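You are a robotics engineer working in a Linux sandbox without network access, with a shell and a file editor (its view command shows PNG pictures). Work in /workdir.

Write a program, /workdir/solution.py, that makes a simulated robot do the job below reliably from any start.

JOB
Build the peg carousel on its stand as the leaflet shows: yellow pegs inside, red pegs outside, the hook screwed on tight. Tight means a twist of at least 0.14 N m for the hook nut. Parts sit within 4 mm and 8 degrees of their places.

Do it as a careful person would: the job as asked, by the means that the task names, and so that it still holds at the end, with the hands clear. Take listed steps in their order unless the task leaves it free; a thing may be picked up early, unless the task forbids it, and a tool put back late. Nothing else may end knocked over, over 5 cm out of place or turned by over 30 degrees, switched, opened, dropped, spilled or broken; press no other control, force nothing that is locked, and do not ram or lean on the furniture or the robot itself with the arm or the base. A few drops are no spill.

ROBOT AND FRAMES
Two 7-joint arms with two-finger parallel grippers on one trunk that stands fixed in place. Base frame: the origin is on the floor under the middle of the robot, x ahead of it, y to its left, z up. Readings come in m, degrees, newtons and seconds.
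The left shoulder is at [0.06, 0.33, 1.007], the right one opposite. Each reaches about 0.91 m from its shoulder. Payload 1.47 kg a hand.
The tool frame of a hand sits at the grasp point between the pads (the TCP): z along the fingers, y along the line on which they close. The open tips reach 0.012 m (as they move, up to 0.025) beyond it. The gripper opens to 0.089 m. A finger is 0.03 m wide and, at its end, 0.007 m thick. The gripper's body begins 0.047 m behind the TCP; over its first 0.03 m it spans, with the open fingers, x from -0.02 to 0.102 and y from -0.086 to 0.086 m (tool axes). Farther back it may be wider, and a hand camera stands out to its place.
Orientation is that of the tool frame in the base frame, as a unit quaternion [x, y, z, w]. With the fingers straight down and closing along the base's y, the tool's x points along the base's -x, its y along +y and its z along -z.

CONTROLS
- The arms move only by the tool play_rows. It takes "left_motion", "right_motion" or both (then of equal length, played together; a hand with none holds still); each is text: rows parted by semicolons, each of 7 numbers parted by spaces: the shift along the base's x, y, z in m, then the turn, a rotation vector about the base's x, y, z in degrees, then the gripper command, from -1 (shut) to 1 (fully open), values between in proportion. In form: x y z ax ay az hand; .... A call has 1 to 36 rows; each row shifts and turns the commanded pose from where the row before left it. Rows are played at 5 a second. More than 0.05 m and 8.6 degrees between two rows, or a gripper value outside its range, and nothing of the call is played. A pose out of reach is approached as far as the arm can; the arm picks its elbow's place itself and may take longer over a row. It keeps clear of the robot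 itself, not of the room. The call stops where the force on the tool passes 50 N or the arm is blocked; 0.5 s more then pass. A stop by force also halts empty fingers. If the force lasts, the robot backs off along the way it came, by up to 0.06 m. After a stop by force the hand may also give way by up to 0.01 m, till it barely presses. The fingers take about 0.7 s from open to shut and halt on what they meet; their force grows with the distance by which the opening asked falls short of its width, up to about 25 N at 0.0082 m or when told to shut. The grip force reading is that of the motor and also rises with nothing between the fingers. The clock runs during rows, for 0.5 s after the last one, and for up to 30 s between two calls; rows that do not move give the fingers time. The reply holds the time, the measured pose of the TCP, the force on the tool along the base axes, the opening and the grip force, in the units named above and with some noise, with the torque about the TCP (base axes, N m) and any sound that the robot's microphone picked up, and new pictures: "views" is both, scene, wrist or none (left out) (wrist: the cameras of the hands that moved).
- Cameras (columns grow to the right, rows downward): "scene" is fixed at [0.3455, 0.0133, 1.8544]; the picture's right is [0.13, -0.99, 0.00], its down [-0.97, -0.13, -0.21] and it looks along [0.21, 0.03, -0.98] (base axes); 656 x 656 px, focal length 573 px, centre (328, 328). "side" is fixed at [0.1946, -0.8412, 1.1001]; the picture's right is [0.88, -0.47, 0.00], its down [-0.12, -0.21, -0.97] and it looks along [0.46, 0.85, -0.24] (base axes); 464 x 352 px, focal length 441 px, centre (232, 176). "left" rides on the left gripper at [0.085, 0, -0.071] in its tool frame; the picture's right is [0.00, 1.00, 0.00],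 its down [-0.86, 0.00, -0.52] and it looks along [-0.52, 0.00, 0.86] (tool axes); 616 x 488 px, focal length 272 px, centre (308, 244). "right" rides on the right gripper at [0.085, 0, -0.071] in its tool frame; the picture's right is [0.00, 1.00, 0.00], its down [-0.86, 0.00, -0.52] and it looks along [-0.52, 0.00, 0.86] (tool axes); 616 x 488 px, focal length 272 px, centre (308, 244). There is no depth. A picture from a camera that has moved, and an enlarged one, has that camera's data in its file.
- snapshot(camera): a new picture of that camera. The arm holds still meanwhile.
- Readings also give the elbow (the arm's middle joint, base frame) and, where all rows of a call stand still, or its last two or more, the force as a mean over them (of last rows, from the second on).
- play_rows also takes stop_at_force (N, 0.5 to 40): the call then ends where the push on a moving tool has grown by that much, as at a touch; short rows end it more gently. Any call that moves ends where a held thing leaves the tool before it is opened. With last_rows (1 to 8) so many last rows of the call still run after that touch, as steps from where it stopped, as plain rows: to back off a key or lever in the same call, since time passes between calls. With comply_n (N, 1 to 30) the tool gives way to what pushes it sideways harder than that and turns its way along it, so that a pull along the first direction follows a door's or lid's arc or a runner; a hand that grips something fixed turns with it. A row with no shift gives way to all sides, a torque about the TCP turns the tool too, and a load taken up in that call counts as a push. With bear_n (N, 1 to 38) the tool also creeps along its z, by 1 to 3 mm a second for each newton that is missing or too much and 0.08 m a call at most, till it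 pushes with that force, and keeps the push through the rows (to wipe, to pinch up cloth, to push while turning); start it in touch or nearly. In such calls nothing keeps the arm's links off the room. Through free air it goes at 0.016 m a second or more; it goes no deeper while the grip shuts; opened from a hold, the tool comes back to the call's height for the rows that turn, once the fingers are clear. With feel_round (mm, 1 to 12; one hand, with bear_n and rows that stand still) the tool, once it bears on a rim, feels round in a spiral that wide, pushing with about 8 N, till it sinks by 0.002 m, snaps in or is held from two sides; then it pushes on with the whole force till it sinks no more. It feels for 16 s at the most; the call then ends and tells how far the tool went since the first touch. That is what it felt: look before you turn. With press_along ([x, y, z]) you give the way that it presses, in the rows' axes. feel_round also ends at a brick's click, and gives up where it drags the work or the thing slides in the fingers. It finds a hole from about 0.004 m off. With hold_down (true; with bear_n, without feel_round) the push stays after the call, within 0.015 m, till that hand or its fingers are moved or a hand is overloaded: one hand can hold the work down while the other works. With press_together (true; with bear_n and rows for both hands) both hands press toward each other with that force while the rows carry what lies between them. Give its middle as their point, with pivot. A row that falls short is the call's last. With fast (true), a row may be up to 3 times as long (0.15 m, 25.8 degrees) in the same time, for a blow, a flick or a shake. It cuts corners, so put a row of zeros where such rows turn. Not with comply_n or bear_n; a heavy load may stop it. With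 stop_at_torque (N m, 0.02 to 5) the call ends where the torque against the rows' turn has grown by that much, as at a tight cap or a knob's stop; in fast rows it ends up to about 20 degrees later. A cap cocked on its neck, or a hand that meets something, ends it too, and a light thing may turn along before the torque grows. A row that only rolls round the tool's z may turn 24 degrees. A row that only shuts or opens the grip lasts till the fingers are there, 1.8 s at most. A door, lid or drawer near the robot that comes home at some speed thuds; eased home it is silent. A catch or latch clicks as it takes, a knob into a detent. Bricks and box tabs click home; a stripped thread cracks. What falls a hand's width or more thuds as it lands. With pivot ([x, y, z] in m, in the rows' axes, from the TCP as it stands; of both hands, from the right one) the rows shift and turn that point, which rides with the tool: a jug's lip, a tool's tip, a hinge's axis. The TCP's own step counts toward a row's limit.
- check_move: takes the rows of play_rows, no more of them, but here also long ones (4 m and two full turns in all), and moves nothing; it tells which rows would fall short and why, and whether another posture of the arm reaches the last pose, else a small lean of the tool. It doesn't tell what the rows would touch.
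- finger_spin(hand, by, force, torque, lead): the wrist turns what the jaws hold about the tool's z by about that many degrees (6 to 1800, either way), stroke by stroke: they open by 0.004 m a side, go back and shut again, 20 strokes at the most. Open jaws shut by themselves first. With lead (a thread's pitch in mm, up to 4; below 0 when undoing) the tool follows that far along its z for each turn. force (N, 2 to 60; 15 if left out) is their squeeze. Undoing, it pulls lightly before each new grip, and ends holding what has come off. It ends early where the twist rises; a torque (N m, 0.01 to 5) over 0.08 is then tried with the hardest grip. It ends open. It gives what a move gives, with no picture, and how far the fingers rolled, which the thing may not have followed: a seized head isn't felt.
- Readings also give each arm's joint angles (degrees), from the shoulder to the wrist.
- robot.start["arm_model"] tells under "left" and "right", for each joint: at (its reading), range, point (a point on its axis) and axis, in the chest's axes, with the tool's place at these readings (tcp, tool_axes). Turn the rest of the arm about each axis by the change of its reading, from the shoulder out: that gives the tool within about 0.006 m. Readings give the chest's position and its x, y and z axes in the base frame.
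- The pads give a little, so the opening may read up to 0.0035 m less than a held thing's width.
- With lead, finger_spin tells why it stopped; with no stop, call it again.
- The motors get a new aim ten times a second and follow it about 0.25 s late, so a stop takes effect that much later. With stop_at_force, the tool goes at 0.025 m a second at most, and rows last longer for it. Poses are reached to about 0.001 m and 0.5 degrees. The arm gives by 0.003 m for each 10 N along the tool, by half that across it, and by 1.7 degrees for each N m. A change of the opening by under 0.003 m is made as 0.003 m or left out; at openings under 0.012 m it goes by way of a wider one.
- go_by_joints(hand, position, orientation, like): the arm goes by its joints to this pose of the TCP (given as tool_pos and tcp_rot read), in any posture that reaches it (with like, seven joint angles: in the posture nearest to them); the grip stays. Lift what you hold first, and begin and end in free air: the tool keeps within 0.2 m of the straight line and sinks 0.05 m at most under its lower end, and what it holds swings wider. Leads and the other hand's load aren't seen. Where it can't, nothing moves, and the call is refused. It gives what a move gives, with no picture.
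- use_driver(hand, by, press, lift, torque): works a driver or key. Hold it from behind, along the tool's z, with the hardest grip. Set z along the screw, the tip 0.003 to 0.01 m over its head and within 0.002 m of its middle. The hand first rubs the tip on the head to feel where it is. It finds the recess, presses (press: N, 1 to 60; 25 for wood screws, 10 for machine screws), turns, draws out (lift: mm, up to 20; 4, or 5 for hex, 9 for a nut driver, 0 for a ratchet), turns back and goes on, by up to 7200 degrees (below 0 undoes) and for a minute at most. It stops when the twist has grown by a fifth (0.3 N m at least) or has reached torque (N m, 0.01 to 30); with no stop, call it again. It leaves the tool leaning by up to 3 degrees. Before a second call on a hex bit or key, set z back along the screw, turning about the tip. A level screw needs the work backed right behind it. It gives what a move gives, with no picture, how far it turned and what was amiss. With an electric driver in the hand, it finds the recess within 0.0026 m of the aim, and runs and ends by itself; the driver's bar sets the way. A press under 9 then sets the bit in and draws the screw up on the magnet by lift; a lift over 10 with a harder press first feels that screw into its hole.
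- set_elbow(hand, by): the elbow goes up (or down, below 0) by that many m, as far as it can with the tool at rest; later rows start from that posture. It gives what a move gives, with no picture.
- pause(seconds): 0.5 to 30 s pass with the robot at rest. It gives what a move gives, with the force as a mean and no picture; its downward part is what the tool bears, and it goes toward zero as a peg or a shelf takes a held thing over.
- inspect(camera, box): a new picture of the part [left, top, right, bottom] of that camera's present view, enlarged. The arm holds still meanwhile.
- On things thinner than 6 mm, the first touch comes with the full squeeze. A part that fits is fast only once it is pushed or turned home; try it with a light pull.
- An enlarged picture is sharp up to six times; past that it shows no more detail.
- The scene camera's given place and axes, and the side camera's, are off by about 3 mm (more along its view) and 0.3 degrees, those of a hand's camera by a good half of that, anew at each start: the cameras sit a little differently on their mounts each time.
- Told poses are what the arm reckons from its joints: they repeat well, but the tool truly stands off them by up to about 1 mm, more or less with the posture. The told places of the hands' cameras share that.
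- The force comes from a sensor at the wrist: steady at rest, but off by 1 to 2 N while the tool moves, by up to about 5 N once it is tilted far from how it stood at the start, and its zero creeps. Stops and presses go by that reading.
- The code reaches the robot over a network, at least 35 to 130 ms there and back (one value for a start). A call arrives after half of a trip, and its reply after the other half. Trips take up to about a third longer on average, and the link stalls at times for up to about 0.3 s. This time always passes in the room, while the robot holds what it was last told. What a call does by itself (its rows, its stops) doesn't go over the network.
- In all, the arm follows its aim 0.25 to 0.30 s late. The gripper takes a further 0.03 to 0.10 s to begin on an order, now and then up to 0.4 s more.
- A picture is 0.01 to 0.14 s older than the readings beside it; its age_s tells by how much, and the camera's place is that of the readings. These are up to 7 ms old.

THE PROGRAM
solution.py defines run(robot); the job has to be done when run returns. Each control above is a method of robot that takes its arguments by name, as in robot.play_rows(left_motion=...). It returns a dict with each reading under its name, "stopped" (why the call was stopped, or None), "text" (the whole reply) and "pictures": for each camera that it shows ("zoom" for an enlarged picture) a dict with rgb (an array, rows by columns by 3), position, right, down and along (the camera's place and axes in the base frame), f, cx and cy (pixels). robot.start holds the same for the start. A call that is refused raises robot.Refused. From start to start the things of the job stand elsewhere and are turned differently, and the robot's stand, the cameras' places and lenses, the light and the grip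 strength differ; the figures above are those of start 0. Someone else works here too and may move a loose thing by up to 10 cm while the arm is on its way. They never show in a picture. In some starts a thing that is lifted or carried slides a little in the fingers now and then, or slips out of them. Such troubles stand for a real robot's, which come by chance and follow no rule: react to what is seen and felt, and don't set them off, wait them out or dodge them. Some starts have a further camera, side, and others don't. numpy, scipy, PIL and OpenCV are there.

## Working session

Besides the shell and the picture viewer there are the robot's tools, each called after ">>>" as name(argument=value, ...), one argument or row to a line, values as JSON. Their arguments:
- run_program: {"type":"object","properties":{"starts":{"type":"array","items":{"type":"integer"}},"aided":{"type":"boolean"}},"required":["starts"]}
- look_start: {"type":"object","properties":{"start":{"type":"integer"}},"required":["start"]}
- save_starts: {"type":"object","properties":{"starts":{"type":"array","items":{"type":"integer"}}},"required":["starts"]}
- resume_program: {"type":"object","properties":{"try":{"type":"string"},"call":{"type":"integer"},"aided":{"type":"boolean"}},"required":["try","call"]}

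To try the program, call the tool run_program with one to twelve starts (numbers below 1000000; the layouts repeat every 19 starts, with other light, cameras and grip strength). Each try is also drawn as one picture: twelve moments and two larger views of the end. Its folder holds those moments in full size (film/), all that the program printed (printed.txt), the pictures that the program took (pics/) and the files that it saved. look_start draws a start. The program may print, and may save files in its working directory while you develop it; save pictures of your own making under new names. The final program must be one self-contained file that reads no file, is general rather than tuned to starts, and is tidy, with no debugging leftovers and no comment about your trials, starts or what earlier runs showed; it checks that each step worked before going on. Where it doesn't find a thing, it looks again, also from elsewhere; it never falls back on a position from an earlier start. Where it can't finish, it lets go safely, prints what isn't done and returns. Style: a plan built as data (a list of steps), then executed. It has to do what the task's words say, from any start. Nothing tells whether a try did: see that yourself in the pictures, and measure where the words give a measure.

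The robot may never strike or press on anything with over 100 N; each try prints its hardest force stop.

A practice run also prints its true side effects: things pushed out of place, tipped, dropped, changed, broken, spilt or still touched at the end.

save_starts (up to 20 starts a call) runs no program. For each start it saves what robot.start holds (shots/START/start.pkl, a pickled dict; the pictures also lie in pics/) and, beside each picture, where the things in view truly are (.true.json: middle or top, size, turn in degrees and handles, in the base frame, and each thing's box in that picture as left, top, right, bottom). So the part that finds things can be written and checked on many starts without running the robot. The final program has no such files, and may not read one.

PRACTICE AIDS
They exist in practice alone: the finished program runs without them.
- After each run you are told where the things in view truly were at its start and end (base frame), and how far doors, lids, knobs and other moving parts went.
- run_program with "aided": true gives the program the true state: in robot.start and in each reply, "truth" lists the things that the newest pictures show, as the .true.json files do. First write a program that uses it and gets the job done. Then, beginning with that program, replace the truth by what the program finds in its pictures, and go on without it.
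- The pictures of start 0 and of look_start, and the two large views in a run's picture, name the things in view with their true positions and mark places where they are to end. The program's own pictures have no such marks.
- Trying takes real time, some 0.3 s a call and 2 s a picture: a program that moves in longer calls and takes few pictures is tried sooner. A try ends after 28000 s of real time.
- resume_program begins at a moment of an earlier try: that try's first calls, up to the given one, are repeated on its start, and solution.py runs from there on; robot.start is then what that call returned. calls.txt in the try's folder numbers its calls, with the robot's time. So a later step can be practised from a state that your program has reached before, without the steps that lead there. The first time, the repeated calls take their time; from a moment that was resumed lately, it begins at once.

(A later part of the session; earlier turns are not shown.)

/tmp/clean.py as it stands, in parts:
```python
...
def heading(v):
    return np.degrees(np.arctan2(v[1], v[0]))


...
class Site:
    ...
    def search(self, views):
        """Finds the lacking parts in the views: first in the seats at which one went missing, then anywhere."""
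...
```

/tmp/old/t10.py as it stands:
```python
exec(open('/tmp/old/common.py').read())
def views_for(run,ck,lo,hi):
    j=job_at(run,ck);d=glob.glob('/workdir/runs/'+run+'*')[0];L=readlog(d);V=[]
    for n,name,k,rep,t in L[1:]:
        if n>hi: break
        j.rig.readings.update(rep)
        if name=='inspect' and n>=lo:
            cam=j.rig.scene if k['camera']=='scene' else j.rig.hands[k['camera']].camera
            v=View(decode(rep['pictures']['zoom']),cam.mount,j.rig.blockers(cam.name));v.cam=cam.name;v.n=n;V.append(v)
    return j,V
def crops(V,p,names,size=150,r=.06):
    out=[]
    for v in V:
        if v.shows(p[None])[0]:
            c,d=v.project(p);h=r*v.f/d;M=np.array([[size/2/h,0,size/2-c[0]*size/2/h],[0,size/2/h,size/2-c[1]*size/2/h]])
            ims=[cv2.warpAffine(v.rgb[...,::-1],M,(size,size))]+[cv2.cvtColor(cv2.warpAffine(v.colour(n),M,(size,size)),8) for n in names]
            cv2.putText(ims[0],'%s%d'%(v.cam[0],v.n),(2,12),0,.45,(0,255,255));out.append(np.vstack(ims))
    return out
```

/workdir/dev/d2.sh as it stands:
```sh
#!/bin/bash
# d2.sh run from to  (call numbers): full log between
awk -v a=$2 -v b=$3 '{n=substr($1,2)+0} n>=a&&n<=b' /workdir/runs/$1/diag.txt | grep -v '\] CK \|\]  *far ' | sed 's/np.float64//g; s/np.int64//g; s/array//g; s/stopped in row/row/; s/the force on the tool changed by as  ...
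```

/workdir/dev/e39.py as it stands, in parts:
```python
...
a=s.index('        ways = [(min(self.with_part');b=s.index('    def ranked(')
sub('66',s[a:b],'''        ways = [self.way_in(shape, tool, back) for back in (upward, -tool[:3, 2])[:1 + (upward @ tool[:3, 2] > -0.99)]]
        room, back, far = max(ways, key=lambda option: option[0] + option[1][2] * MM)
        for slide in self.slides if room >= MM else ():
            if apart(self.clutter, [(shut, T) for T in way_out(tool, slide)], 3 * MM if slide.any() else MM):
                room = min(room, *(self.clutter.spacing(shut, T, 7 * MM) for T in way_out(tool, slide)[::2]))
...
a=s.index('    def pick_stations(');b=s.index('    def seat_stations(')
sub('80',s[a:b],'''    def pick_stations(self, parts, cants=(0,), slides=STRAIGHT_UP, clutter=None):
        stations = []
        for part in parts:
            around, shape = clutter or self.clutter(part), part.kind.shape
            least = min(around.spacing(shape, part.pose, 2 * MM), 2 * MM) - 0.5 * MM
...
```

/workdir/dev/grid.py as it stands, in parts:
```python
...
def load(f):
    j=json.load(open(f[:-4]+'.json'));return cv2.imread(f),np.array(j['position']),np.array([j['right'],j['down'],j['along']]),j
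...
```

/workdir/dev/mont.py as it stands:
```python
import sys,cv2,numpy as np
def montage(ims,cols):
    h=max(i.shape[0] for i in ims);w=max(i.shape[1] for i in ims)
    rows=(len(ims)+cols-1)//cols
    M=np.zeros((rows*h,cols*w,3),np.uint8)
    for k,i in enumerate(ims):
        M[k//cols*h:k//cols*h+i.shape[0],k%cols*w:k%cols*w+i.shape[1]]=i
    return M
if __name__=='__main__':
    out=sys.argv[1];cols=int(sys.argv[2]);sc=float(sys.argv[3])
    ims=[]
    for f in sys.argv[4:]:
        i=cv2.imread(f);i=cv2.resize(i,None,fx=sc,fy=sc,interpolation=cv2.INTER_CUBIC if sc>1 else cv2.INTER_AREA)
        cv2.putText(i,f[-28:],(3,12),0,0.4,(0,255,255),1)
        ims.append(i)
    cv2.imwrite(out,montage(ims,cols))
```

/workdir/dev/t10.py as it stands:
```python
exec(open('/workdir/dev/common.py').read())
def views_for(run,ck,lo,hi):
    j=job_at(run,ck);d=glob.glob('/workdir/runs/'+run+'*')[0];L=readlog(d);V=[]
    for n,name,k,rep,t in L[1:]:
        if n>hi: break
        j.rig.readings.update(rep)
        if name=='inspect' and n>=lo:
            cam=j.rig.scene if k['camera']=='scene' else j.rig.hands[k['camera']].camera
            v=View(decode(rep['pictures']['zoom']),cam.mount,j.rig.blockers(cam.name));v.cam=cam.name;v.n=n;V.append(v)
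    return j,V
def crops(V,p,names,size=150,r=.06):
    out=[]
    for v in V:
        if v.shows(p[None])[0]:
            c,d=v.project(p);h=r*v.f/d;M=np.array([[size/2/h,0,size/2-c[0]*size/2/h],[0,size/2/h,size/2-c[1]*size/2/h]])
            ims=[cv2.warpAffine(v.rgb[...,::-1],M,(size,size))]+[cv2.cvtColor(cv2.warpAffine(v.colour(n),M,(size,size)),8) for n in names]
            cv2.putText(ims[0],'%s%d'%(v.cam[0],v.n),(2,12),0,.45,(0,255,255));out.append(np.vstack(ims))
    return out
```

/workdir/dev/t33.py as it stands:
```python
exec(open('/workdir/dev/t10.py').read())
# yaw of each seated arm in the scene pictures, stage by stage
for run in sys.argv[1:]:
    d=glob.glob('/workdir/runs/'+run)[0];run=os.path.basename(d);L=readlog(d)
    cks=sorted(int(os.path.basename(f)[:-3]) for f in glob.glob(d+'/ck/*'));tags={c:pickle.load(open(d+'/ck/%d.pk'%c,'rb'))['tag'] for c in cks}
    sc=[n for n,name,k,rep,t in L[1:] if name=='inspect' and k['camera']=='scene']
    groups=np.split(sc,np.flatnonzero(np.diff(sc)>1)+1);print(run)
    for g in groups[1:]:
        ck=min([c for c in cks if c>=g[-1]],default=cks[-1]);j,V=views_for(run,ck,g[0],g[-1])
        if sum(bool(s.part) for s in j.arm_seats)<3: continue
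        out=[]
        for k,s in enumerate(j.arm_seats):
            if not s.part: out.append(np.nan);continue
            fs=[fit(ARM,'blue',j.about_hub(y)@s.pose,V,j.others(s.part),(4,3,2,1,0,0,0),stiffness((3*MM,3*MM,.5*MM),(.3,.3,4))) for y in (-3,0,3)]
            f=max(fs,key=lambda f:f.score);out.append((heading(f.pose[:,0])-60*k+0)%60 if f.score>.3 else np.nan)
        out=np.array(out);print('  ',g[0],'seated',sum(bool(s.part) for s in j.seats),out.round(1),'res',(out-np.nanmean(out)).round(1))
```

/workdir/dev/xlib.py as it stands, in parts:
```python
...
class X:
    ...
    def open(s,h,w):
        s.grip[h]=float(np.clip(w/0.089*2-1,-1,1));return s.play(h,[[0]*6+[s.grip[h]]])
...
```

```bash
cd /workdir && python - <<'EOF'
import glob,re,pickle,os,numpy as np
exec(open('/workdir/dev/common.py').read())
A=[];B=[];C=[]
for d in sorted(glob.glob('/workdir/runs/04[5679]_*')+glob.glob('/workdir/runs/050_*')):
    last=None;before=None
    for l in open(d+'/diag.txt'):
        m=re.search(r'check (yellow|red) peg .* proud (\S+) askew (\S+)',l)
        if m:
            if last is None: before=float(m[3])
            last=float(m[3])
        if 'set in' in l and last is not None: A.append((before,last));last=None
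    c=pickle.load(open(max(glob.glob(d+'/ck/*'),key=lambda f:int(os.path.basename(f)[:-3])),'rb'))
    if c['tag']=='look_over':
        S=c['seats'];arms=[S[k//2+3*(k%2)] for k in range(6)]
        mean=np.mean([(heading(a[1][:,0])-60*k-heading(arms[0][1][:,0])+30)%60-30 for k,a in enumerate(arms)])+heading(arms[0][1][:,0])
        for k in range(12):
            B.append((heading(S[7+k][1][:,0])-heading(arms[k%6][1][:,0])+90)%180-90);C.append((heading(S[7+k][1][:,0])-mean-60*(k%6)+90)%180-90)
A=np.array(A);print(len(A),'before press',np.percentile(A[:,0],[50,90,99,100]),'after',np.percentile(A[:,1],[50,90,99,100]))
for X in (B,C): X=abs(np.array(X));print(len(X),np.percentile(X,[50,90,99,100]),np.sort(X)[-10:].round(1))
EOF
grep "strays\|swing back" runs/050*/diag.txt | cut -c6-90; n=$(grep -m1 "from aside" runs/050_start161/diag.txt | sed 's/^\[\([0-9]*\).*/\1/'); dev/d2.sh 050_start161 $((n-22)) $((n+40)) 190 | grep -v "refit [ry]" | head -50
```

```text
467 before press [1.3   2.8   3.834 4.2  ] after [1.5   3.8   4.868 5.7  ]
456 [1.1909 3.7485 5.4452 5.7804] [5.2 5.3 5.3 5.4 5.4 5.4 5.5 5.6 5.6 5.8]
456 [1.1454 3.9686 5.4913 6.3192] [5.1 5.2 5.3 5.4 5.5 5.5 5.5 5.7 6.1 6.3]
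050_start157/diag.txt:[750 1427]    strays [-2.5 -2.6  3.  -3.9  0.5  5.5] -0.0034050
050_start157/diag.txt:[750 1427]    swing back l [100, 0, 6] ax1 f-1 p30 op13 lean30 
050_start157/diag.txt:[765 1457]    strays [-1.8 -1.7  3.8 -3.3  1.3  1.7] -0.0021671
050_start157/diag.txt:[765 1457]    swing back r [100, 0, 6] ax1 f-1 p0 op14 lean0 c0
050_start157/diag.txt:[778 1488]    strays [-1.4 -1.3  1.9 -2.9  1.6  2. ] -0.0017964
050_start157/diag.txt:[778 1488]    swing back l [100, 0, 6] ax1 f-1 p0 op14 lean0 c0
050_start157/diag.txt:[790 1513]    strays [-1.8 -1.7  1.4 -0.8  1.3  1.6] -0.0009412
050_start158/diag.txt:[712 1381]    strays [-1.7  0.6  2.4  1.3 -0.3 -2.3] -0.0007112
050_start159/diag.txt:[973 1838]    strays [-2.2  1.4  3.2 -2.1 -2.6  2.4] -0.0023007
050_start159/diag.txt:[973 1838]    swing back r [100, 0, 6] ax1 f-1 p0 op14 lean0 c0
050_start159/diag.txt:[986 1870]    strays [-1.9  1.9  0.8 -1.6 -2.1  2.9] 0.00028368
050_start159/diag.txt:[986 1870]    swing back l [100, 0, 6] ax1 f-1 p15 op14 lean15 
050_start159/diag.txt:[999 1899]    strays [-1.2  2.5  1.3 -1.1 -1.5  0. ] -0.0003749
050_start160/diag.txt:[770 1359]    strays [ 1.4  1.1 -1.2 -1.2 -2.2  2.1] 0.00017709
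050_start161/diag.txt:[921 1719]    strays [ 0.3  1.5  1.4 -0.4 -1.9 -0.8] -0.0001746
050_start162/diag.txt:[678 1286]    strays [ 3.1  1.9 -0.  -2.4 -2.1 -0.5] 0.00041847
050_start162/diag.txt:[678 1286]    swing back l [100, 0, 6] ax1 f-1 p15 op14 lean15 
050_start162/diag.txt:[691 1312]    strays [ 1.2  2.4  0.3 -2.1 -1.8 -0.1] -0.0001553
050_start168/diag.txt:[753 1483]    strays [ 1.   0.7  1.1 -1.2 -2.5  0.9] -0.0007776
050_start168/diag.txt:[753 1483]    swing back r [100, 0, 6] ax1 f-1 p0 op14 lean0 c0
050_start168/diag.txt:[766 1515]    strays [ 0.7  0.4  0.8 -1.6 -0.9  0.6] -0.0004012
050_start174/diag.txt:[660 1250]    strays [-1.  -1.3  0.5  2.7 -1.3  0.4] -0.0003574
050_start174/diag.txt:[660 1250]    swing back l [100, 0, 6] ax1 f-1 p0 op14 lean0 c0
050_start174/diag.txt:[672 1275]    strays [-0.6 -1.   0.9  0.7 -0.8  0.8] -0.0004662
115 survey arm[85, 86, 88, 89, 90, 93] yellow peg[88, 90, 92, 92, 94, 96] red peg[89, 92, 94, 95, 96, 96] hook[97]
115 plan ('arm', ([0.525, 0.238, 0.77 ]), ([120., 10., -0.]), 'l [12, 0, 6] ax1 f1 p0 op14 lean11 c0.7', '->', 30, 'l [12, 0, 6] ax1 f1 p0 op12 lean0 c0.7', []) 2.6s
117 refit arm 0.96 273 [ 0.2 -0.5 -0. -0.1 -0.2 0. ]
120 seized 12.3 [-0.3 0.3 0.2] 28.2
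123 SETBACK in measure_load : the arm cannot be made out in the fingers
123 SETBACK in line_up : the arm cannot be looked at from aside
123 put away
125 in hand 0.57 [-3.3 0.1 -4.9 -1. 81.3 -1.1]
127 stop: row 2 (left hand): force
127 lowered, left 40.9 [ 1.4 -2.2 -12.4] [-0.02 0.04 -0.11]
130 refit arm 0.04 63 [-0.2 -0.1 0.2 0.4 -0.2 0.7]
131 level
131 bench [ 0.6298 -0.0098 0.8174] [30.1 0. 0. ] [-0.0201 0.0003 -0.069 ]
139 look around [0.491 0.253 0.748]
154 look around [0.626 0.214 0.748]
```

```bash
cd /workdir && python dev/t34.py '050*' | cut -c1-260; python dev/t34.py '049*' | tail -6; python dev/t33.py 050_start157 050_start159 050_start162
```

```text
050_start157 y25:1.2/-0.3/-0.5 y-154:-0.3/-0.8/-0.1 y-35:1.1/0.0/0.7 y86:-2.0/0.2/0.5 y145:0.7/-0.1/0.2 y-94:0.0/0.0/0.7 r-33:2.3/0.7/0.3 r-151:-3.3/0.1/-0.1 r25:-0.8/0.1/1.6 r86:-0.6/-0.9/0.3 r145:3.6/-0.2/0.3 r-91:-1.5/0.2/-0.2
050_start158 y-154:-0.3/0.1/0.0 y26:1.1/0.1/-0.2 y87:-0.4/-0.1/-0.1 y-34:-0.2/-0.4/0.1 y146:0.5/0.0/0.4 y-93:0.2/-0.3/0.1 r-153:-0.4/0.0/0.7 r27:-0.7/-0.2/-2.8 r85:1.3/0.0/-0.2 r-94:-0.2/0.0/-0.3 r-34:-0.5/0.0/-0.2 r145:2.7/-0.1/0.0
050_start159 y-34:-0.5/-0.2/0.4 y85:0.3/0.1/-0.1 y-154:-1.3/0.0/0.3 y24:1.8/-0.4/0.0 y146:-0.7/0.5/-0.1 y-94:-0.1/0.0/0.4 r-94:-0.1/-0.2/0.5 r26:-0.8/0.0/0.1 r-154:-0.1/-0.4/0.4 r85:2.2/0.1/0.3 r148:-/-/- r148:0.3/0.2/0.2 r-30:-/-/- r-31:-0.4/0.1/-0.4
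050_start160 y145:0.9/-0.6/0.1 y26:0.3/0.0/-0.6 y-94:0.1/0.6/-1.6 y84:1.8/0.3/0.1 y-34:0.1/-0.1/0.4 y-153:-1.2/0.0/0.3 r26:0.0/2.0/-0.1 r-152:-0.5/0.1/-0.1 r87:1.2/0.0/-0.2 r-32:1.3/0.1/0.2 r150:-2.7/-0.2/0.2 r-92:-0.6/0.0/-0.2
050_start161 y-154:0.2/0.4/-0.2 y26:0.8/-0.4/-0.7 y86:-0.2/0.1/-0.3 y-35:1.1/-0.1/0.2 y147:0.3/-0.6/0.9 y-93:-/-/- y-94:0.0/0.0/0.1 r27:0.6/0.0/-0.4 r-153:0.3/0.0/0.2 r87:-0.4/0.0/-0.2 r-34:0.1/0.0/-0.3 r147:0.7/0.3/0.4 r-92:-1.4/0.0/-0.1
050_start162 y-155:-0.1/0.6/0.1 y86:0.4/-0.1/1.1 y-33:-0.6/-0.3/0.4 y-93:-0.6/0.0/-0.6 y26:1.3/0.1/0.4 y148:-1.0/-0.2/0.3 r26:1.0/0.2/0.2 r-152:-2.3/0.0/-0.1 r85:2.3/0.1/-0.3 r-92:-1.6/-0.1/-0.6 r-35:1.6/-0.1/-0.4 r147:-0.3/0.1/0.1
050_start168 y-155:0.6/0.0/-0.3 y86:0.1/0.0/0.6 y26:1.0/0.0/0.1 y-33:0.0/-0.1/0.0 y147:-0.8/-0.2/0.6 y-93:-0.3/-0.1/-0.8 r146:1.2/0.0/-0.2 r27:0.3/1.0/0.1 r-152:-2.5/0.0/0.3 r-34:-/-/- r-33:0.2/0.3/0.1 r-92:-1.2/-0.1/0.3 r87:0.3/0.0/0.0
050_start174 y25:1.2/0.1/-0.3 y146:-0.3/-0.1/0.0 y-34:0.3/0.0/0.6 y-152:-0.8/0.1/0.2 y86:-1.5/-0.5/1.1 y-95:0.9/-0.3/0.4 r146:1.5/-0.2/0.4 r28:-1.0/0.0/0.2 r-152:0.9/0.3/-0.5 r-32:0.2/0.2/0.3 r89:-2.0/0.0/0.1 r-93:0.8/-0.3/0.1
A yellow 48 rms 0.83 share>1: 0.25
A red 48 rms 1.42 share>1: 0.42
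B yellow 48 rms 0.29 share>1: 0.00
B red 48 rms 0.39 share>1: 0.02
C yellow 48 rms 0.50 share>1: 0.06
C red 48 rms 0.54 share>1: 0.04
A yellow 48 rms 1.37 share>1: 0.40
A red 47 rms 1.52 share>1: 0.43
B yellow 48 rms 0.36 share>1: 0.02
B red 47 rms 0.21 share>1: 0.02
C yellow 48 rms 0.48 share>1: 0.06
C red 46 rms 0.51 share>1: 0.04
050_start157
   220 seated 3 [30.4  nan 30.5  nan 29.6  nan] res [ 0.2  nan  0.3  nan -0.6  nan]
   287 seated 6 [29.7 30.  29.8 29.2 28.9 29.4] res [ 0.2  0.5  0.3 -0.3 -0.6 -0.1]
   400 seated 7 [26.7 25.1 25.4 25.4 25.  25.7] res [ 1.1 -0.4 -0.1 -0.2 -0.6  0.1]
   566 seated 13 [24.1 25.9 30.  24.3 26.9 29.3] res [-2.7 -0.8  3.3 -2.5  0.2  2.6]
   749 seated 19 [25.7 25.8 28.9 24.8 27.5 30.4] res [-1.5 -1.4  1.7 -2.4  0.3  3.2]
   764 seated 19 [26.  26.1 29.3 25.2 27.9 28. ] res [-1.1 -1.   2.2 -1.9  0.8  1. ]
   777 seated 19 [26.  26.1 27.9 25.1 27.8 28. ] res [-0.8 -0.7  1.1 -1.7  1.   1.2]
   789 seated 19 [25.6 25.7 27.5 26.2 27.4 27.6] res [-1.1 -1.   0.8 -0.5  0.8  0.9]
050_start159
   290 seated 3 [29.9  nan 30.8  nan 29.5  nan] res [-0.1  nan  0.8  nan -0.6  nan]
   390 seated 6 [31.1 31.4 31.8 31.1 30.3 30.3] res [ 0.1  0.4  0.8  0.1 -0.7 -0.7]
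   515 seated 7 [25.5 24.8 25.3 25.7 25.1 25. ] res [ 0.2 -0.4  0.1  0.4 -0.2 -0.2]
   706 seated 13 [26.6 26.4 26.1 25.3 25.4 28.6] res [ 0.2  0.  -0.3 -1.1 -1.   2.2]
   848 seated 17 [25.9 28.1 29.  25.9 25.7 28.7] res [-1.3  0.9  1.8 -1.3 -1.5  1.5]
   912 seated 18 [25.9 28.  29.3 26.1 25.8 28.9] res [-1.4  0.7  1.9 -1.3 -1.5  1.6]
   972 seated 19 [26.2 28.3 29.3 26.4 26.1 28.9] res [-1.3  0.8  1.8 -1.2 -1.4  1.4]
   985 seated 19 [26.1 28.2 27.6 26.2 25.9 28.7] res [-1.1  1.1  0.5 -0.9 -1.2  1.6]
   998 seated 19 [26.  28.3 27.6 26.2 25.9 26.7] res [-0.7  1.5  0.8 -0.6 -0.9 -0.1]
050_start162
   163 seated 3 [28.5  nan 29.2  nan 28.   nan] res [-0.1  nan  0.6  nan -0.6  nan]
   229 seated 6 [29.1 29.5 29.8 29.3 28.5 28.5] res [-0.   0.4  0.6  0.2 -0.6 -0.6]
   334 seated 7 [26.3 25.3 25.6 25.4 25.2 25.3] res [ 0.8 -0.2  0.1 -0.1 -0.3 -0.2]
   501 seated 13 [27.4 27.2 26.6 25.7 25.4 25.7] res [ 1.   0.9  0.3 -0.6 -0.9 -0.6]
   677 seated 19 [28.1 27.4 26.2 25.  25.1 25.8] res [ 1.8  1.1 -0.  -1.3 -1.2 -0.4]
   690 seated 19 [26.7 27.5 26.3 24.9 25.1 25.9] res [ 0.6  1.4  0.2 -1.1 -1.  -0.2]
```

```bash
cd /workdir && cp -r src bak/src_050 && python dev/final.py && cp solution.py bak/final_051.py && grep -n "open(\|pickle\|truth\|log(\|shot(\|_FITS\|import \|print(" solution.py; grep -n "#" solution.py | cut -c1-170; diff bak/final_042.py solution.py | grep '^>' | cut -c1-150 | head -150
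```

```text
2635 lines; longest 140
7:import itertools
8:from contextlib import suppress
9:from dataclasses import dataclass, field
10:from functools import cached_property, lru_cache
12:import cv2
13:import numpy as np
14:from scipy import ndimage
15:from scipy.spatial import ConvexHull, cKDTree
16:from scipy.spatial.transform import Rotation
444:            red, green, blue = np.moveaxis(np.log(self.rgb / self.mount.grey + 0.075), -1, 0)
2625:            print("The carousel is built.")
2628:            print(f"Setback: {setback}.")
2634:    print("Not done: " + "; ".join(name for name, *_ in PLAN[reached:]) + ".")
28:# ---------------------------------------------------------------- poses (4 x 4 matrices)
129:# ---------------------------------------------------------------- shapes
341:# ---------------------------------------------------------------- pictures
360:TELLING = {"white": 0.8}  # the share of an outline that can show: shaded white takes on the mat's colour
455:# ---------------------------------------------------------------- fitting a shape to pictures
645:    chart += 50 * (np.indices(chart.shape).sum(0) % 2)  # a fine chequer keeps blank stretches from matching
658:# ---------------------------------------------------------------- the robot's arms
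735:# ---------------------------------------------------------------- keeping clear
799:# ---------------------------------------------------------------- the robot
1044:                mirrored = 2 * bool(hand.load)  # the pads reflect what they hold, which blurs its edges there
1051:# ---------------------------------------------------------------- the work place
1129:# ---------------------------------------------------------------- the parts and how to grip them
1258:# ---------------------------------------------------------------- finding the loose parts
1435:# ---------------------------------------------------------------- planning a part's way
1718:# ---------------------------------------------------------------- what is where
1953:# ---------------------------------------------------------------- handling the parts
2046:            if rolled.merit > found.merit + 0.08 * found.expected:  # shade can mislead one view, so a new survey has the last word
2403:        if seat.kind is HOOKS:  # held by its ring, it can slide a long way without falling
2599:# ---------------------------------------------------------------- the plan
> BERTH = Shape([box((-10, 10), (-8, 8), (0, 19))], 2.0)
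>     @cached_property
>     def berths(self):
>         """The heads of the upright pegs, which topple at the lightest touch, with some room over them."""
>         return Clutter([(BERTH, T) for shape, T in self.bodies if shape is PEG and lean(T[:3, 2]) < 10], None)
> 
>     def present_grip(self):
>         return Grip(self.grip, round(self.reading("opening") / MM))
> 
>     @property
>         at = raised(at, max(0, -clutter.headroom(target.kind.shape, at)))
>         cost += 5 * ramp(self.clutter.berths.spacing(shape, tool, 4.5 * MM), 4.5 * MM, 0)
>         self.bench, self.loose, self.missed, self.doubted = None, [], self.rig.missed, []
> HOME, DIP, LEVEL, STAND_PLAY = 2.5 * MM, 8 * MM, 3.5, 5
> PUSHES, SWINGS = (4, 7, 11), (15, -15, 30, -30, 45, -45, 60, -60, 75, -75)
> STRAYS = np.array([2.5, 2.5, 2.5, 3, 3.5, 4]) * MM
>         for roll in ROLLS if part.kind is ARMS and all(np.linalg.norm(part.middle - place) > 0.03 for place in self.doubted) else ():
>             if rolled.merit > found.merit + 0.08 * found.expected:  # shade can mislead one view, so a new survey has the last word
>                 self.doubted.append(part.middle)
>                 self.lose(part)
>                 raise Setback("the arm seems to have another side up")
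>         passed = [(gripper_shape(hold.opening), shifted(hold.tool, hold.back * d)) for d in (0, 0.025)]
>         for other in self.parts * (self.setbacks < 3):
>             if other is part or apart(Clutter([other.body], None), passed, 7 * MM):
>                 continue
>             if other in self.loose:
>             elif other.kind is ARMS:
>                 self.sight(other, hand.camera.look(other.outline, 0.005), [])
>     def measure_load(self, hand, views, slides=(0,)):
>         It is sought where it was, then farther around, slid down by each of the given amounts and swung between the pads.
>         down = units(pads[:3, 1] * pads[2, 1] - UP)
> 
>         def sticks_out(T):
>             edges = (visible_edges(part.kind.shape, T, view, (), 1)[0] for view in views)
>             return sum((np.linalg.norm(points - pads[:3, 3], axis=1) > 0.025).sum() for points in edges) > 25
> 
>         def sought(T, shift=10 * MM, degrees=25, reaches=WIDE):
>             slope = np.linalg.inv(twist_map(pads, T[:3, 3]))
>             prior = slope.T @ stiffness((shift, 0.4 * MM, shift), (0.8, degrees, 0.8) if whole else 0.05) @ slope
>             return fit(part.kind.shape, part.kind.colour, T, views, self.others(), reaches, prior, doubt=0.1 * MM)
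> 
>         whole = sticks_out(part.pose)
>         best = sought(part.pose, 3 * MM, 5, (3, 2, 1, 0, 0, 0))
>         for slide in slides:
>             if best.score < 0.7 and (found := sought(shifted(part.pose, down * slide))).score > best.score + 0.1:
>                 best = found
>         if whole and best.score < 0.7:
>             swung = (sought(pads @ pose(turn(0, swing)) @ inverse(pads) @ part.pose) for swing in SWINGS)
>             better = [f for f in swung if f.sure and f.score > best.score + 0.15 and degrees_between(f.pose, best.pose) > 7]
>             best = max((f for f in better if sticks_out(f.pose)), key=lambda f: f.merit, default=best)
>         if best.score < (0.35 if whole else 0.25):
>         sight = unit(pads[:3, 3] - views[0].eye) * (not whole)
>             return self.measure_load(hand, other.camera.look(part.corners, 0.035), (0, 0.012, 0.024, 0.036))
>     def look_at_load(self, hand, views=None):
>         """Measures the held part with the hand's own camera or, failing that, with the other's."""
>         try:
>             return self.measure_load(hand, views or hand.camera.look(hand.load.corners))
>         except Setback:
>             return self.measure_from_aside(hand)
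> 
>         if self.look_at_load(giver) > 4 * MM:
>             if passing_room(part.kind.shape, giver.present_grip, step.grip) < 4 * MM:
>                 raise Setback(f"the {part.kind.name} has turned too far in the fingers")
>             self.go(giver, step.pose @ inverse(giver.grip))
>         giver.release(giver.present_grip.width + PASS_PLAY)
>             moved = self.look_at_load(hand, views)
>         if seat.kind is HOOKS:  # held by its ring, it can slide a long way without falling
>             self.go(hand, hand.drawn_in(raised(seat.pose @ twin, height + 0.035) @ inverse(hand.grip)))
>             self.look_at_load(hand)
>     def set_down(self, hand, hold, anyhow=False):
>         """Lowers the held part onto its station and lets go; after an early touch, only if it has to be put down anyhow."""
>         part, above = hand.load, raised(hold.station.pose, 0.04)
>         self.go(hand, above @ inverse(hand.grip))
>             self.look_at_load(hand)
>         hand.move(above @ inverse(hand.grip))
>         if self.lower(hand, hold.station.pose, -1.5 * MM, 3 * MM) > 6 * MM and not anyhow:
>         part, grip = hand.load, hand.present_grip
>                 return self.set_down(hand, hold, anyhow=True)
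>         """Whether the finished carousel would keep the hands from the part, also once the hook has dragged it round."""
>         yaws = (0,) if self.groups["the stud"][0].home else (0, -STAND_PLAY - heading(self.hub.part.pose[:3, 0] @ self.bench.hub[:3, :3]))
>         finished = self.bench.clutter([(seat.kind.shape, self.about_hub(yaw) @ seat.pose) for seat in self.seats for yaw in yaws])
>     def strays(self):
>         """How far the play of its arm has taken each outer peg to the left of its place, as last seen."""
>         centre = np.mean([seat.part.pose[:3, 3] for seat in self.arm_seats], axis=0)
>         lefts = {hole: (hole.part.pose[:3, 3] - centre) @ hole.host.pose[:3, 1] for hole in self.groups["the outer holes"]}
>         return {hole: left - np.mean(list(lefts.values())) for hole, left in lefts.items()}
> 
>     def swing_back(self, hole, stray):
>         """Takes the arm of an outer hole loosely by its end and moves that back by the stray."""
>         arm, clutter = hole.host.part, self.clutter(hole.host.part, hole.part)
>         grips = [grip for grip in ARMS.grips if grip.family[:2] == ((100, 0, 6), Y)]
>         for hold in best_holds([Station(hand, arm, arm.pose, clutter, 0, grips) for hand in self.hands], 1):
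>             hand = hold.hand
>             self.go(hand, shifted(hold.tool, hold.back * hold.far), hold.opening * MM)
>             seen = self.sight(arm, hand.camera.look(arm.outline, 0.008), [])
>             if seen.sure:
>                 tool = shifted(hold.tool, ((seen.pose - hold.station.pose) @ hole.offset)[:3, 3])
>                 hand.move(shifted(tool, hold.back * 0.04), tool, step=0.008)
>                 hand.home_in(tool)
>                 hand.play([], (hold.grip.width + 0.3) * MM)
>                 hand.home_in(shifted(tool, -stray * arm.pose[:3, 1]))
>                 self.let_go(hand, hold)
> 
>     def finish(self):
>         """Looks the carousel over and straightens the arms that have an outer peg near the limit of its place."""
>         for limit in STRAYS:
>             self.level()
>             self.look_over()
>             hole, stray = max(self.strays().items(), key=lambda item: abs(item[1]))
>             if abs(stray) < limit:
>                 return
>             with suppress(Setback):
>                 self.swing_back(hole, stray)
>         raise Setback("an arm does not stay straight")
> 
>     ("look the carousel over and straighten its arms", Job.finish),
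```

>>> run_program(
  starts=[163,164,165,166,167,169,170,171],
)

```text
start 163: the program ran to its end; ended at 1377 s after 721 calls; force stops 0; side effects: none; picture: runs/051_start163/film.png
truly, at the start (base frame, m): carousel arm middle [0.575, 0.44, 0.768], turned 0.0 degrees; hanging peg middle [0.419, -0.18, 0.779], turned 6.0 degrees; hanging peg middle [0.525, -0.354, 0.779], turned -43.0 degrees; carousel arm middle [0.475, 0.419, 0.756], turned -103.0 degrees; hanging peg middle [0.419, 0.138, 0.779], turned -9.0 degrees; hanging peg middle [0.464, -0.345, 0.779], turned 7.0 degrees; carousel arm middle [0.676, 0.314, 0.756], turned 84.0 degrees; hanging peg middle [0.673, -0.3, 0.779], turned 47.0 degrees; hanging peg middle [0.691, -0.125, 0.779], turned 156.0 degrees; carousel arm middle [0.575, 0.308, 0.768], turned 0.0 degrees; hanging peg middle [0.388, -0.24, 0.77], turned -78.0 degrees; hanging peg middle [0.593, -0.339, 0.779], turned 14.0 degrees; carousel arm middle [0.575, 0.264, 0.768], turned 0.0 degrees; hanging peg middle [0.558, -0.028, 0.779], turned -70.0 degrees; hanging peg middle [0.501, -0.259, 0.779], turned -180.0 degrees; carousel arm middle [0.585, 0.179, 0.756], turned -59.0 degrees
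truly, at the end (base frame, m): carousel arm middle [0.513, 0.007, 0.814], turned -153.0 degrees; hanging peg middle [0.512, 0.006, 0.811], turned 27.0 degrees; hanging peg middle [0.68, -0.029, 0.81], turned 145.0 degrees; carousel arm middle [0.575, -0.034, 0.814], turned -94.0 degrees; hanging peg middle [0.585, 0.116, 0.811], turned 85.0 degrees; hanging peg middle [0.572, -0.082, 0.811], turned -94.0 degrees; carousel arm middle [0.646, 0.073, 0.814], turned 27.0 degrees; hanging peg middle [0.516, 0.082, 0.811], turned -32.0 degrees; hanging peg middle [0.47, -0.015, 0.81], turned 31.0 degrees; carousel arm middle [0.585, 0.114, 0.814], turned 86.0 degrees; hanging peg middle [0.575, -0.036, 0.811], turned -92.0 degrees; hanging peg middle [0.477, 0.107, 0.811], turned 149.0 degrees; carousel arm middle [0.641, -0.002, 0.814], turned -35.0 degrees; hanging peg middle [0.648, 0.074, 0.811], turned 27.0 degrees; hanging peg middle [0.588, 0.162, 0.81], turned 86.0 degrees; carousel arm middle [0.517, 0.081, 0.814], turned 147.0 degrees
Setback: the yellow peg slipped out of the fingers.
The carousel is built.

start 164: the program ran to its end; ended at 1318 s after 680 calls; force stops 0; side effects: none; picture: runs/051_start164/film.png
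truly, at the start (base frame, m): carousel arm middle [0.629, 0.482, 0.752], turned 75.0 degrees; hanging peg middle [0.617, -0.343, 0.779], turned 97.0 degrees; hanging peg middle [0.47, -0.376, 0.779], turned 145.0 degrees; carousel arm middle [0.575, 0.396, 0.768], turned 0.0 degrees; hanging peg middle [0.413, 0.01, 0.779], turned -27.0 degrees; hanging peg middle [0.528, -0.381, 0.779], turned -96.0 degrees; carousel arm middle [0.575, 0.352, 0.768], turned 0.0 degrees; hanging peg middle [0.663, -0.267, 0.779], turned -30.0 degrees; hanging peg middle [0.563, -0.07, 0.779], turned 144.0 degrees; carousel arm middle [0.665, 0.283, 0.756], turned -91.0 degrees; hanging peg middle [0.42, -0.338, 0.779], turned 71.0 degrees; hanging peg middle [0.492, -0.332, 0.779], turned -164.0 degrees; carousel arm middle [0.453, 0.369, 0.756], turned 58.0 degrees; hanging peg middle [0.553, -0.035, 0.779], turned -17.0 degrees; hanging peg middle [0.438, -0.193, 0.779], turned 94.0 degrees; carousel arm middle [0.517, 0.179, 0.756], turned 151.0 degrees
truly, at the end (base frame, m): carousel arm middle [0.585, 0.114, 0.815], turned 86.0 degrees; hanging peg middle [0.512, 0.006, 0.811], turned -154.0 degrees; hanging peg middle [0.588, 0.162, 0.811], turned 88.0 degrees; carousel arm middle [0.642, -0.001, 0.815], turned -33.0 degrees; hanging peg middle [0.516, 0.081, 0.811], turned 147.0 degrees; hanging peg middle [0.477, 0.106, 0.811], turned -36.0 degrees; carousel arm middle [0.513, 0.007, 0.815], turned -153.0 degrees; hanging peg middle [0.576, -0.036, 0.811], turned -94.0 degrees; hanging peg middle [0.69, 0.094, 0.811], turned -151.0 degrees; carousel arm middle [0.647, 0.073, 0.815], turned 26.0 degrees; hanging peg middle [0.644, -0.002, 0.811], turned 144.0 degrees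; hanging peg middle [0.573, -0.082, 0.811], turned 90.0 degrees; carousel arm middle [0.576, -0.034, 0.815], turned -93.0 degrees; hanging peg middle [0.585, 0.116, 0.811], turned -97.0 degrees; hanging peg middle [0.682, -0.027, 0.811], turned 146.0 degrees; carousel arm middle [0.517, 0.08, 0.815], turned 148.0 degrees
The carousel is built.

start 165: the program ran to its end; ended at 1109 s after 555 calls; force stops 0; side effects: none; picture: runs/051_start165/film.png
truly, at the start (base frame, m): carousel arm middle [0.722, 0.384, 0.752], turned 31.0 degrees; hanging peg middle [0.507, -0.449, 0.779], turned 58.0 degrees; hanging peg middle [0.547, -0.441, 0.779], turned -164.0 degrees; carousel arm middle [0.675, 0.296, 0.768], turned 0.0 degrees; hanging peg middle [0.755, -0.066, 0.779], turned -84.0 degrees; hanging peg middle [0.762, -0.415, 0.779], turned 93.0 degrees; carousel arm middle [0.675, 0.252, 0.768], turned 0.0 degrees; hanging peg middle [0.741, -0.352, 0.779], turned -157.0 degrees; hanging peg middle [0.544, -0.029, 0.779], turned -38.0 degrees; carousel arm middle [0.79, 0.218, 0.756], turned 76.0 degrees; hanging peg middle [0.608, -0.495, 0.779], turned -139.0 degrees; hanging peg middle [0.52, -0.28, 0.779], turned -53.0 degrees; carousel arm middle [0.639, 0.151, 0.771], turned -140.0 degrees; hanging peg middle [0.714, -0.265, 0.779], turned -59.0 degrees; hanging peg middle [0.665, -0.433, 0.779], turned -119.0 degrees; carousel arm middle [0.618, 0.067, 0.756], turned 152.0 degrees
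truly, at the end (base frame, m): carousel arm middle [0.741, -0.101, 0.815], turned -34.0 degrees; hanging peg middle [0.743, -0.102, 0.811], turned 147.0 degrees; hanging peg middle [0.547, -0.441, 0.779], turned -164.0 degrees; carousel arm middle [0.685, 0.014, 0.815], turned 86.0 degrees; hanging peg middle [0.685, 0.016, 0.811], turned 92.0 degrees; hanging peg middle [0.762, -0.415, 0.779], turned 93.0 degrees; carousel arm middle [0.618, -0.019, 0.815], turned 146.0 degrees; hanging peg middle [0.675, -0.136, 0.811], turned 85.0 degrees; hanging peg middle [0.544, -0.029, 0.779], turned -38.0 degrees; carousel arm middle [0.613, -0.093, 0.815], turned -154.0 degrees; hanging peg middle [0.668, -0.278, 0.757], turned -90.0 degrees; hanging peg middle [0.52, -0.28, 0.779], turned -54.0 degrees; carousel arm middle [0.675, -0.134, 0.815], turned -94.0 degrees; hanging peg middle [0.748, -0.027, 0.811], turned 25.0 degrees; hanging peg middle [0.665, -0.433, 0.779], turned -119.0 degrees; carousel arm middle [0.747, -0.028, 0.815], turned 26.0 degrees
Setback: the yellow peg slipped out of the fingers.
Setback: no yellow peg is within reach.
Setback: no yellow peg is within reach.
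Setback: no yellow peg is within reach.
Setback: no yellow peg is within reach.
Setback: no yellow peg is within reach.
Setback: no yellow peg is within reach.
Setback: no yellow peg is within reach.
Setback: no yellow peg is within reach.
Not done: press the yellow pegs into the inner holes; press the red pegs into the outer holes; look the carousel over and straighten its arms.

start 166: the program ran to its end; ended at 1450 s after 760 calls; force stops 0; side effects: none; picture: runs/051_start166/film.png
truly, at the start (base frame, m): carousel arm middle [0.707, 0.478, 0.751], turned -156.0 degrees; hanging peg middle [0.772, -0.182, 0.779], turned 40.0 degrees; hanging peg middle [0.766, -0.237, 0.779], turned 66.0 degrees; carousel arm middle [0.675, 0.396, 0.768], turned 0.0 degrees; hanging peg middle [0.539, -0.155, 0.779], turned 9.0 degrees; hanging peg middle [0.62, -0.211, 0.774], turned 99.0 degrees; carousel arm middle [0.562, 0.274, 0.756], turned 84.0 degrees; hanging peg middle [0.727, -0.342, 0.779], turned -135.0 degrees; hanging peg middle [0.751, 0.073, 0.779], turned -143.0 degrees; carousel arm middle [0.542, 0.414, 0.756], turned 131.0 degrees; hanging peg middle [0.726, -0.253, 0.779], turned -55.0 degrees; hanging peg middle [0.541, -0.352, 0.779], turned -67.0 degrees; carousel arm middle [0.68, 0.33, 0.771], turned -6.0 degrees; hanging peg middle [0.676, -0.016, 0.779], turned -178.0 degrees; hanging peg middle [0.605, -0.338, 0.779], turned -49.0 degrees; carousel arm middle [0.611, 0.172, 0.756], turned -100.0 degrees
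truly, at the end (base frame, m): carousel arm middle [0.747, 0.072, 0.814], turned 26.0 degrees; hanging peg middle [0.675, -0.036, 0.811], turned 85.0 degrees; hanging peg middle [0.672, -0.082, 0.811], turned 87.0 degrees; carousel arm middle [0.742, -0.001, 0.814], turned -34.0 degrees; hanging peg middle [0.743, -0.002, 0.811], turned -34.0 degrees; hanging peg middle [0.791, 0.093, 0.811], turned -153.0 degrees; carousel arm middle [0.675, -0.034, 0.814], turned -94.0 degrees; hanging peg middle [0.611, 0.007, 0.811], turned -154.0 degrees; hanging peg middle [0.689, 0.162, 0.81], turned 87.0 degrees; carousel arm middle [0.618, 0.081, 0.814], turned 147.0 degrees; hanging peg middle [0.616, 0.082, 0.811], turned -33.0 degrees; hanging peg middle [0.782, -0.028, 0.81], turned -33.0 degrees; carousel arm middle [0.686, 0.114, 0.814], turned 86.0 degrees; hanging peg middle [0.686, 0.116, 0.811], turned -90.0 degrees; hanging peg middle [0.57, -0.014, 0.81], turned 29.0 degrees; carousel arm middle [0.613, 0.008, 0.814], turned -154.0 degrees
The carousel is built.

start 167: the program ran to its end; ended at 1440 s after 784 calls; force stops 0; side effects: none; picture: runs/051_start167/film.png
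truly, at the start (base frame, m): carousel arm middle [0.62, 0.377, 0.752], turned 25.0 degrees; hanging peg middle [0.441, -0.384, 0.779], turned 0.0 degrees; hanging peg middle [0.409, -0.419, 0.779], turned 23.0 degrees; carousel arm middle [0.449, 0.226, 0.756], turned -135.0 degrees; hanging peg middle [0.458, -0.066, 0.779], turned 61.0 degrees; hanging peg middle [0.619, -0.343, 0.779], turned -95.0 degrees; carousel arm middle [0.669, 0.244, 0.756], turned -151.0 degrees; hanging peg middle [0.598, -0.464, 0.779], turned 105.0 degrees; hanging peg middle [0.677, -0.243, 0.779], turned 12.0 degrees; carousel arm middle [0.475, 0.363, 0.752], turned 105.0 degrees; hanging peg middle [0.417, -0.31, 0.779], turned -137.0 degrees; hanging peg middle [0.505, -0.436, 0.779], turned -31.0 degrees; carousel arm middle [0.575, 0.164, 0.768], turned 0.0 degrees; hanging peg middle [0.646, -0.077, 0.779], turned 179.0 degrees; hanging peg middle [0.632, -0.303, 0.779], turned -24.0 degrees; carousel arm middle [0.504, 0.046, 0.756], turned -112.0 degrees
truly, at the end (base frame, m): carousel arm middle [0.586, 0.014, 0.815], turned 85.0 degrees; hanging peg middle [0.517, -0.017, 0.811], turned 145.0 degrees; hanging peg middle [0.479, 0.009, 0.811], turned 146.0 degrees; carousel arm middle [0.576, -0.134, 0.815], turned -94.0 degrees; hanging peg middle [0.512, -0.093, 0.811], turned 26.0 degrees; hanging peg middle [0.69, -0.006, 0.811], turned 26.0 degrees; carousel arm middle [0.647, -0.027, 0.815], turned 26.0 degrees; hanging peg middle [0.586, 0.016, 0.811], turned -92.0 degrees; hanging peg middle [0.47, -0.112, 0.811], turned 23.0 degrees; carousel arm middle [0.643, -0.101, 0.815], turned -33.0 degrees; hanging peg middle [0.644, -0.101, 0.811], turned 147.0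 degrees; hanging peg middle [0.683, -0.127, 0.811], turned -36.0 degrees; carousel arm middle [0.513, -0.092, 0.815], turned -155.0 degrees; hanging peg middle [0.649, -0.027, 0.811], turned -154.0 degrees; hanging peg middle [0.59, 0.062, 0.811], turned 87.0 degrees; carousel arm middle [0.519, -0.018, 0.815], turned 146.0 degrees
The carousel is built.

start 169: the program ran to its end; ended at 1531 s after 806 calls; force stops 0; side effects: none; picture: runs/051_start169/film.png
truly, at the start (base frame, m): carousel arm middle [0.515, 0.3, 0.756], turned 119.0 degrees; hanging peg middle [0.523, -0.397, 0.779], turned 148.0 degrees; hanging peg middle [0.456, -0.276, 0.779], turned 173.0 degrees; carousel arm middle [0.68, 0.471, 0.751], turned -60.0 degrees; hanging peg middle [0.462, 0.091, 0.779], turned 148.0 degrees; hanging peg middle [0.561, -0.264, 0.779], turned 141.0 degrees; carousel arm middle [0.541, 0.403, 0.779], turned -26.0 degrees; hanging peg middle [0.459, -0.239, 0.779], turned -85.0 degrees; hanging peg middle [0.679, -0.122, 0.779], turned 33.0 degrees; carousel arm middle [0.675, 0.338, 0.771], turned 45.0 degrees; hanging peg middle [0.598, -0.357, 0.779], turned -137.0 degrees; hanging peg middle [0.686, -0.362, 0.779], turned 139.0 degrees; carousel arm middle [0.625, 0.264, 0.768], turned 0.0 degrees; hanging peg middle [0.453, -0.013, 0.779], turned 91.0 degrees; hanging peg middle [0.735, -0.197, 0.779], turned 56.0 degrees; carousel arm middle [0.637, 0.181, 0.756], turned 179.0 degrees
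truly, at the end (base frame, m): carousel arm middle [0.625, -0.034, 0.815], turned -94.0 degrees; hanging peg middle [0.566, 0.082, 0.811], turned -30.0 degrees; hanging peg middle [0.733, -0.026, 0.811], turned 148.0 degrees; carousel arm middle [0.696, 0.074, 0.815], turned 27.0 degrees; hanging peg middle [0.635, 0.117, 0.811], turned -94.0 degrees; hanging peg middle [0.74, 0.096, 0.812], turned -151.0 degrees; carousel arm middle [0.692, 0.0, 0.815], turned -33.0 degrees; hanging peg middle [0.624, -0.036, 0.811], turned -98.0 degrees; hanging peg middle [0.621, -0.082, 0.811], turned 85.0 degrees; carousel arm middle [0.563, 0.007, 0.815], turned -154.0 degrees; hanging peg middle [0.694, -0.001, 0.811], turned -35.0 degrees; hanging peg middle [0.52, -0.014, 0.811], turned -153.0 degrees; carousel arm middle [0.635, 0.115, 0.815], turned 86.0 degrees; hanging peg middle [0.561, 0.007, 0.811], turned 25.0 degrees; hanging peg middle [0.527, 0.107, 0.811], turned 146.0 degrees; carousel arm middle [0.567, 0.081, 0.815], turned 147.0 degrees
Setback: the yellow peg slipped out of the fingers.
The carousel is built.

start 170: the program ran to its end; ended at 1464 s after 751 calls; force stops 0; side effects: none; picture: runs/051_start170/film.png
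truly, at the start (base frame, m): carousel arm middle [0.563, 0.375, 0.771], turned 178.0 degrees; hanging peg middle [0.428, -0.35, 0.779], turned -104.0 degrees; hanging peg middle [0.632, -0.41, 0.779], turned -41.0 degrees; carousel arm middle [0.451, 0.359, 0.756], turned -116.0 degrees; hanging peg middle [0.418, -0.168, 0.779], turned -157.0 degrees; hanging peg middle [0.638, -0.232, 0.779], turned -157.0 degrees; carousel arm middle [0.575, 0.302, 0.768], turned 0.0 degrees; hanging peg middle [0.679, -0.378, 0.779], turned 161.0 degrees; hanging peg middle [0.455, 0.015, 0.779], turned 154.0 degrees; carousel arm middle [0.575, 0.258, 0.768], turned 0.0 degrees; hanging peg middle [0.541, -0.429, 0.779], turned -106.0 degrees; hanging peg middle [0.435, -0.298, 0.779], turned 22.0 degrees; carousel arm middle [0.575, 0.214, 0.768], turned 0.0 degrees; hanging peg middle [0.676, -0.086, 0.779], turned 99.0 degrees; hanging peg middle [0.495, -0.221, 0.779], turned 178.0 degrees; carousel arm middle [0.575, 0.17, 0.768], turned 0.0 degrees
truly, at the end (base frame, m): carousel arm middle [0.517, 0.029, 0.815], turned 149.0 degrees; hanging peg middle [0.578, -0.086, 0.811], turned -92.0 degrees; hanging peg middle [0.584, 0.113, 0.811], turned 93.0 degrees; carousel arm middle [0.647, 0.024, 0.815], turned 27.0 degrees; hanging peg middle [0.513, -0.046, 0.811], turned 28.0 degrees; hanging peg middle [0.476, 0.054, 0.811], turned -30.0 degrees; carousel arm middle [0.583, 0.065, 0.815], turned 88.0 degrees; hanging peg middle [0.515, 0.03, 0.811], turned -31.0 degrees; hanging peg middle [0.689, 0.046, 0.811], turned 27.0 degrees; carousel arm middle [0.515, -0.045, 0.815], turned -152.0 degrees; hanging peg middle [0.583, 0.067, 0.811], turned 88.0 degrees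; hanging peg middle [0.576, -0.132, 0.811], turned -95.0 degrees; carousel arm middle [0.644, -0.048, 0.815], turned -32.0 degrees; hanging peg middle [0.648, 0.025, 0.811], turned 29.0 degrees; hanging peg middle [0.472, -0.067, 0.811], turned -152.0 degrees; carousel arm middle [0.578, -0.084, 0.815], turned -92.0 degrees
The carousel is built.

start 171: the program ran to its end; ended at 1394 s after 718 calls; force stops 0; side effects: none; picture: runs/051_start171/film.png
truly, at the start (base frame, m): carousel arm middle [0.788, 0.212, 0.756], turned 65.0 degrees; hanging peg middle [0.485, -0.372, 0.77], turned -31.0 degrees; hanging peg middle [0.663, -0.309, 0.779], turned 42.0 degrees; carousel arm middle [0.531, 0.239, 0.754], turned 161.0 degrees; hanging peg middle [0.718, -0.161, 0.779], turned -52.0 degrees; hanging peg middle [0.737, -0.261, 0.779], turned 159.0 degrees; carousel arm middle [0.712, 0.311, 0.771], turned 6.0 degrees; hanging peg middle [0.62, -0.43, 0.779], turned -54.0 degrees; hanging peg middle [0.523, -0.034, 0.779], turned 48.0 degrees; carousel arm middle [0.675, 0.258, 0.768], turned 0.0 degrees; hanging peg middle [0.58, -0.419, 0.779], turned -84.0 degrees; hanging peg middle [0.542, -0.294, 0.779], turned 74.0 degrees; carousel arm middle [0.612, 0.422, 0.756], turned 172.0 degrees; hanging peg middle [0.732, -0.113, 0.779], turned 92.0 degrees; hanging peg middle [0.744, -0.329, 0.779], turned -150.0 degrees; carousel arm middle [0.626, 0.107, 0.756], turned 12.0 degrees
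truly, at the end (base frame, m): carousel arm middle [0.742, -0.051, 0.815], turned -33.0 degrees; hanging peg middle [0.617, 0.034, 0.811], turned 145.0 degrees; hanging peg middle [0.579, 0.06, 0.811], turned 143.0 degrees; carousel arm middle [0.676, -0.084, 0.815], turned -92.0 degrees; hanging peg middle [0.612, -0.044, 0.811], turned 28.0 degrees; hanging peg middle [0.674, -0.132, 0.811], turned -97.0 degrees; carousel arm middle [0.619, 0.033, 0.815], turned 145.0 degrees; hanging peg middle [0.676, -0.086, 0.811], turned -92.0 degrees; hanging peg middle [0.791, 0.042, 0.811], turned 22.0 degrees; carousel arm middle [0.613, -0.043, 0.815], turned -153.0 degrees; hanging peg middle [0.685, 0.067, 0.811], turned 86.0 degrees; hanging peg middle [0.688, 0.113, 0.811], turned 88.0 degrees; carousel arm middle [0.685, 0.065, 0.815], turned 86.0 degrees; hanging peg middle [0.744, -0.051, 0.811], turned -35.0 degrees; hanging peg middle [0.57, -0.065, 0.811], turned -153.0 degrees; carousel arm middle [0.747, 0.022, 0.815], turned 25.0 degrees
Setback: the red peg slipped out of the fingers.
The carousel is built.
```

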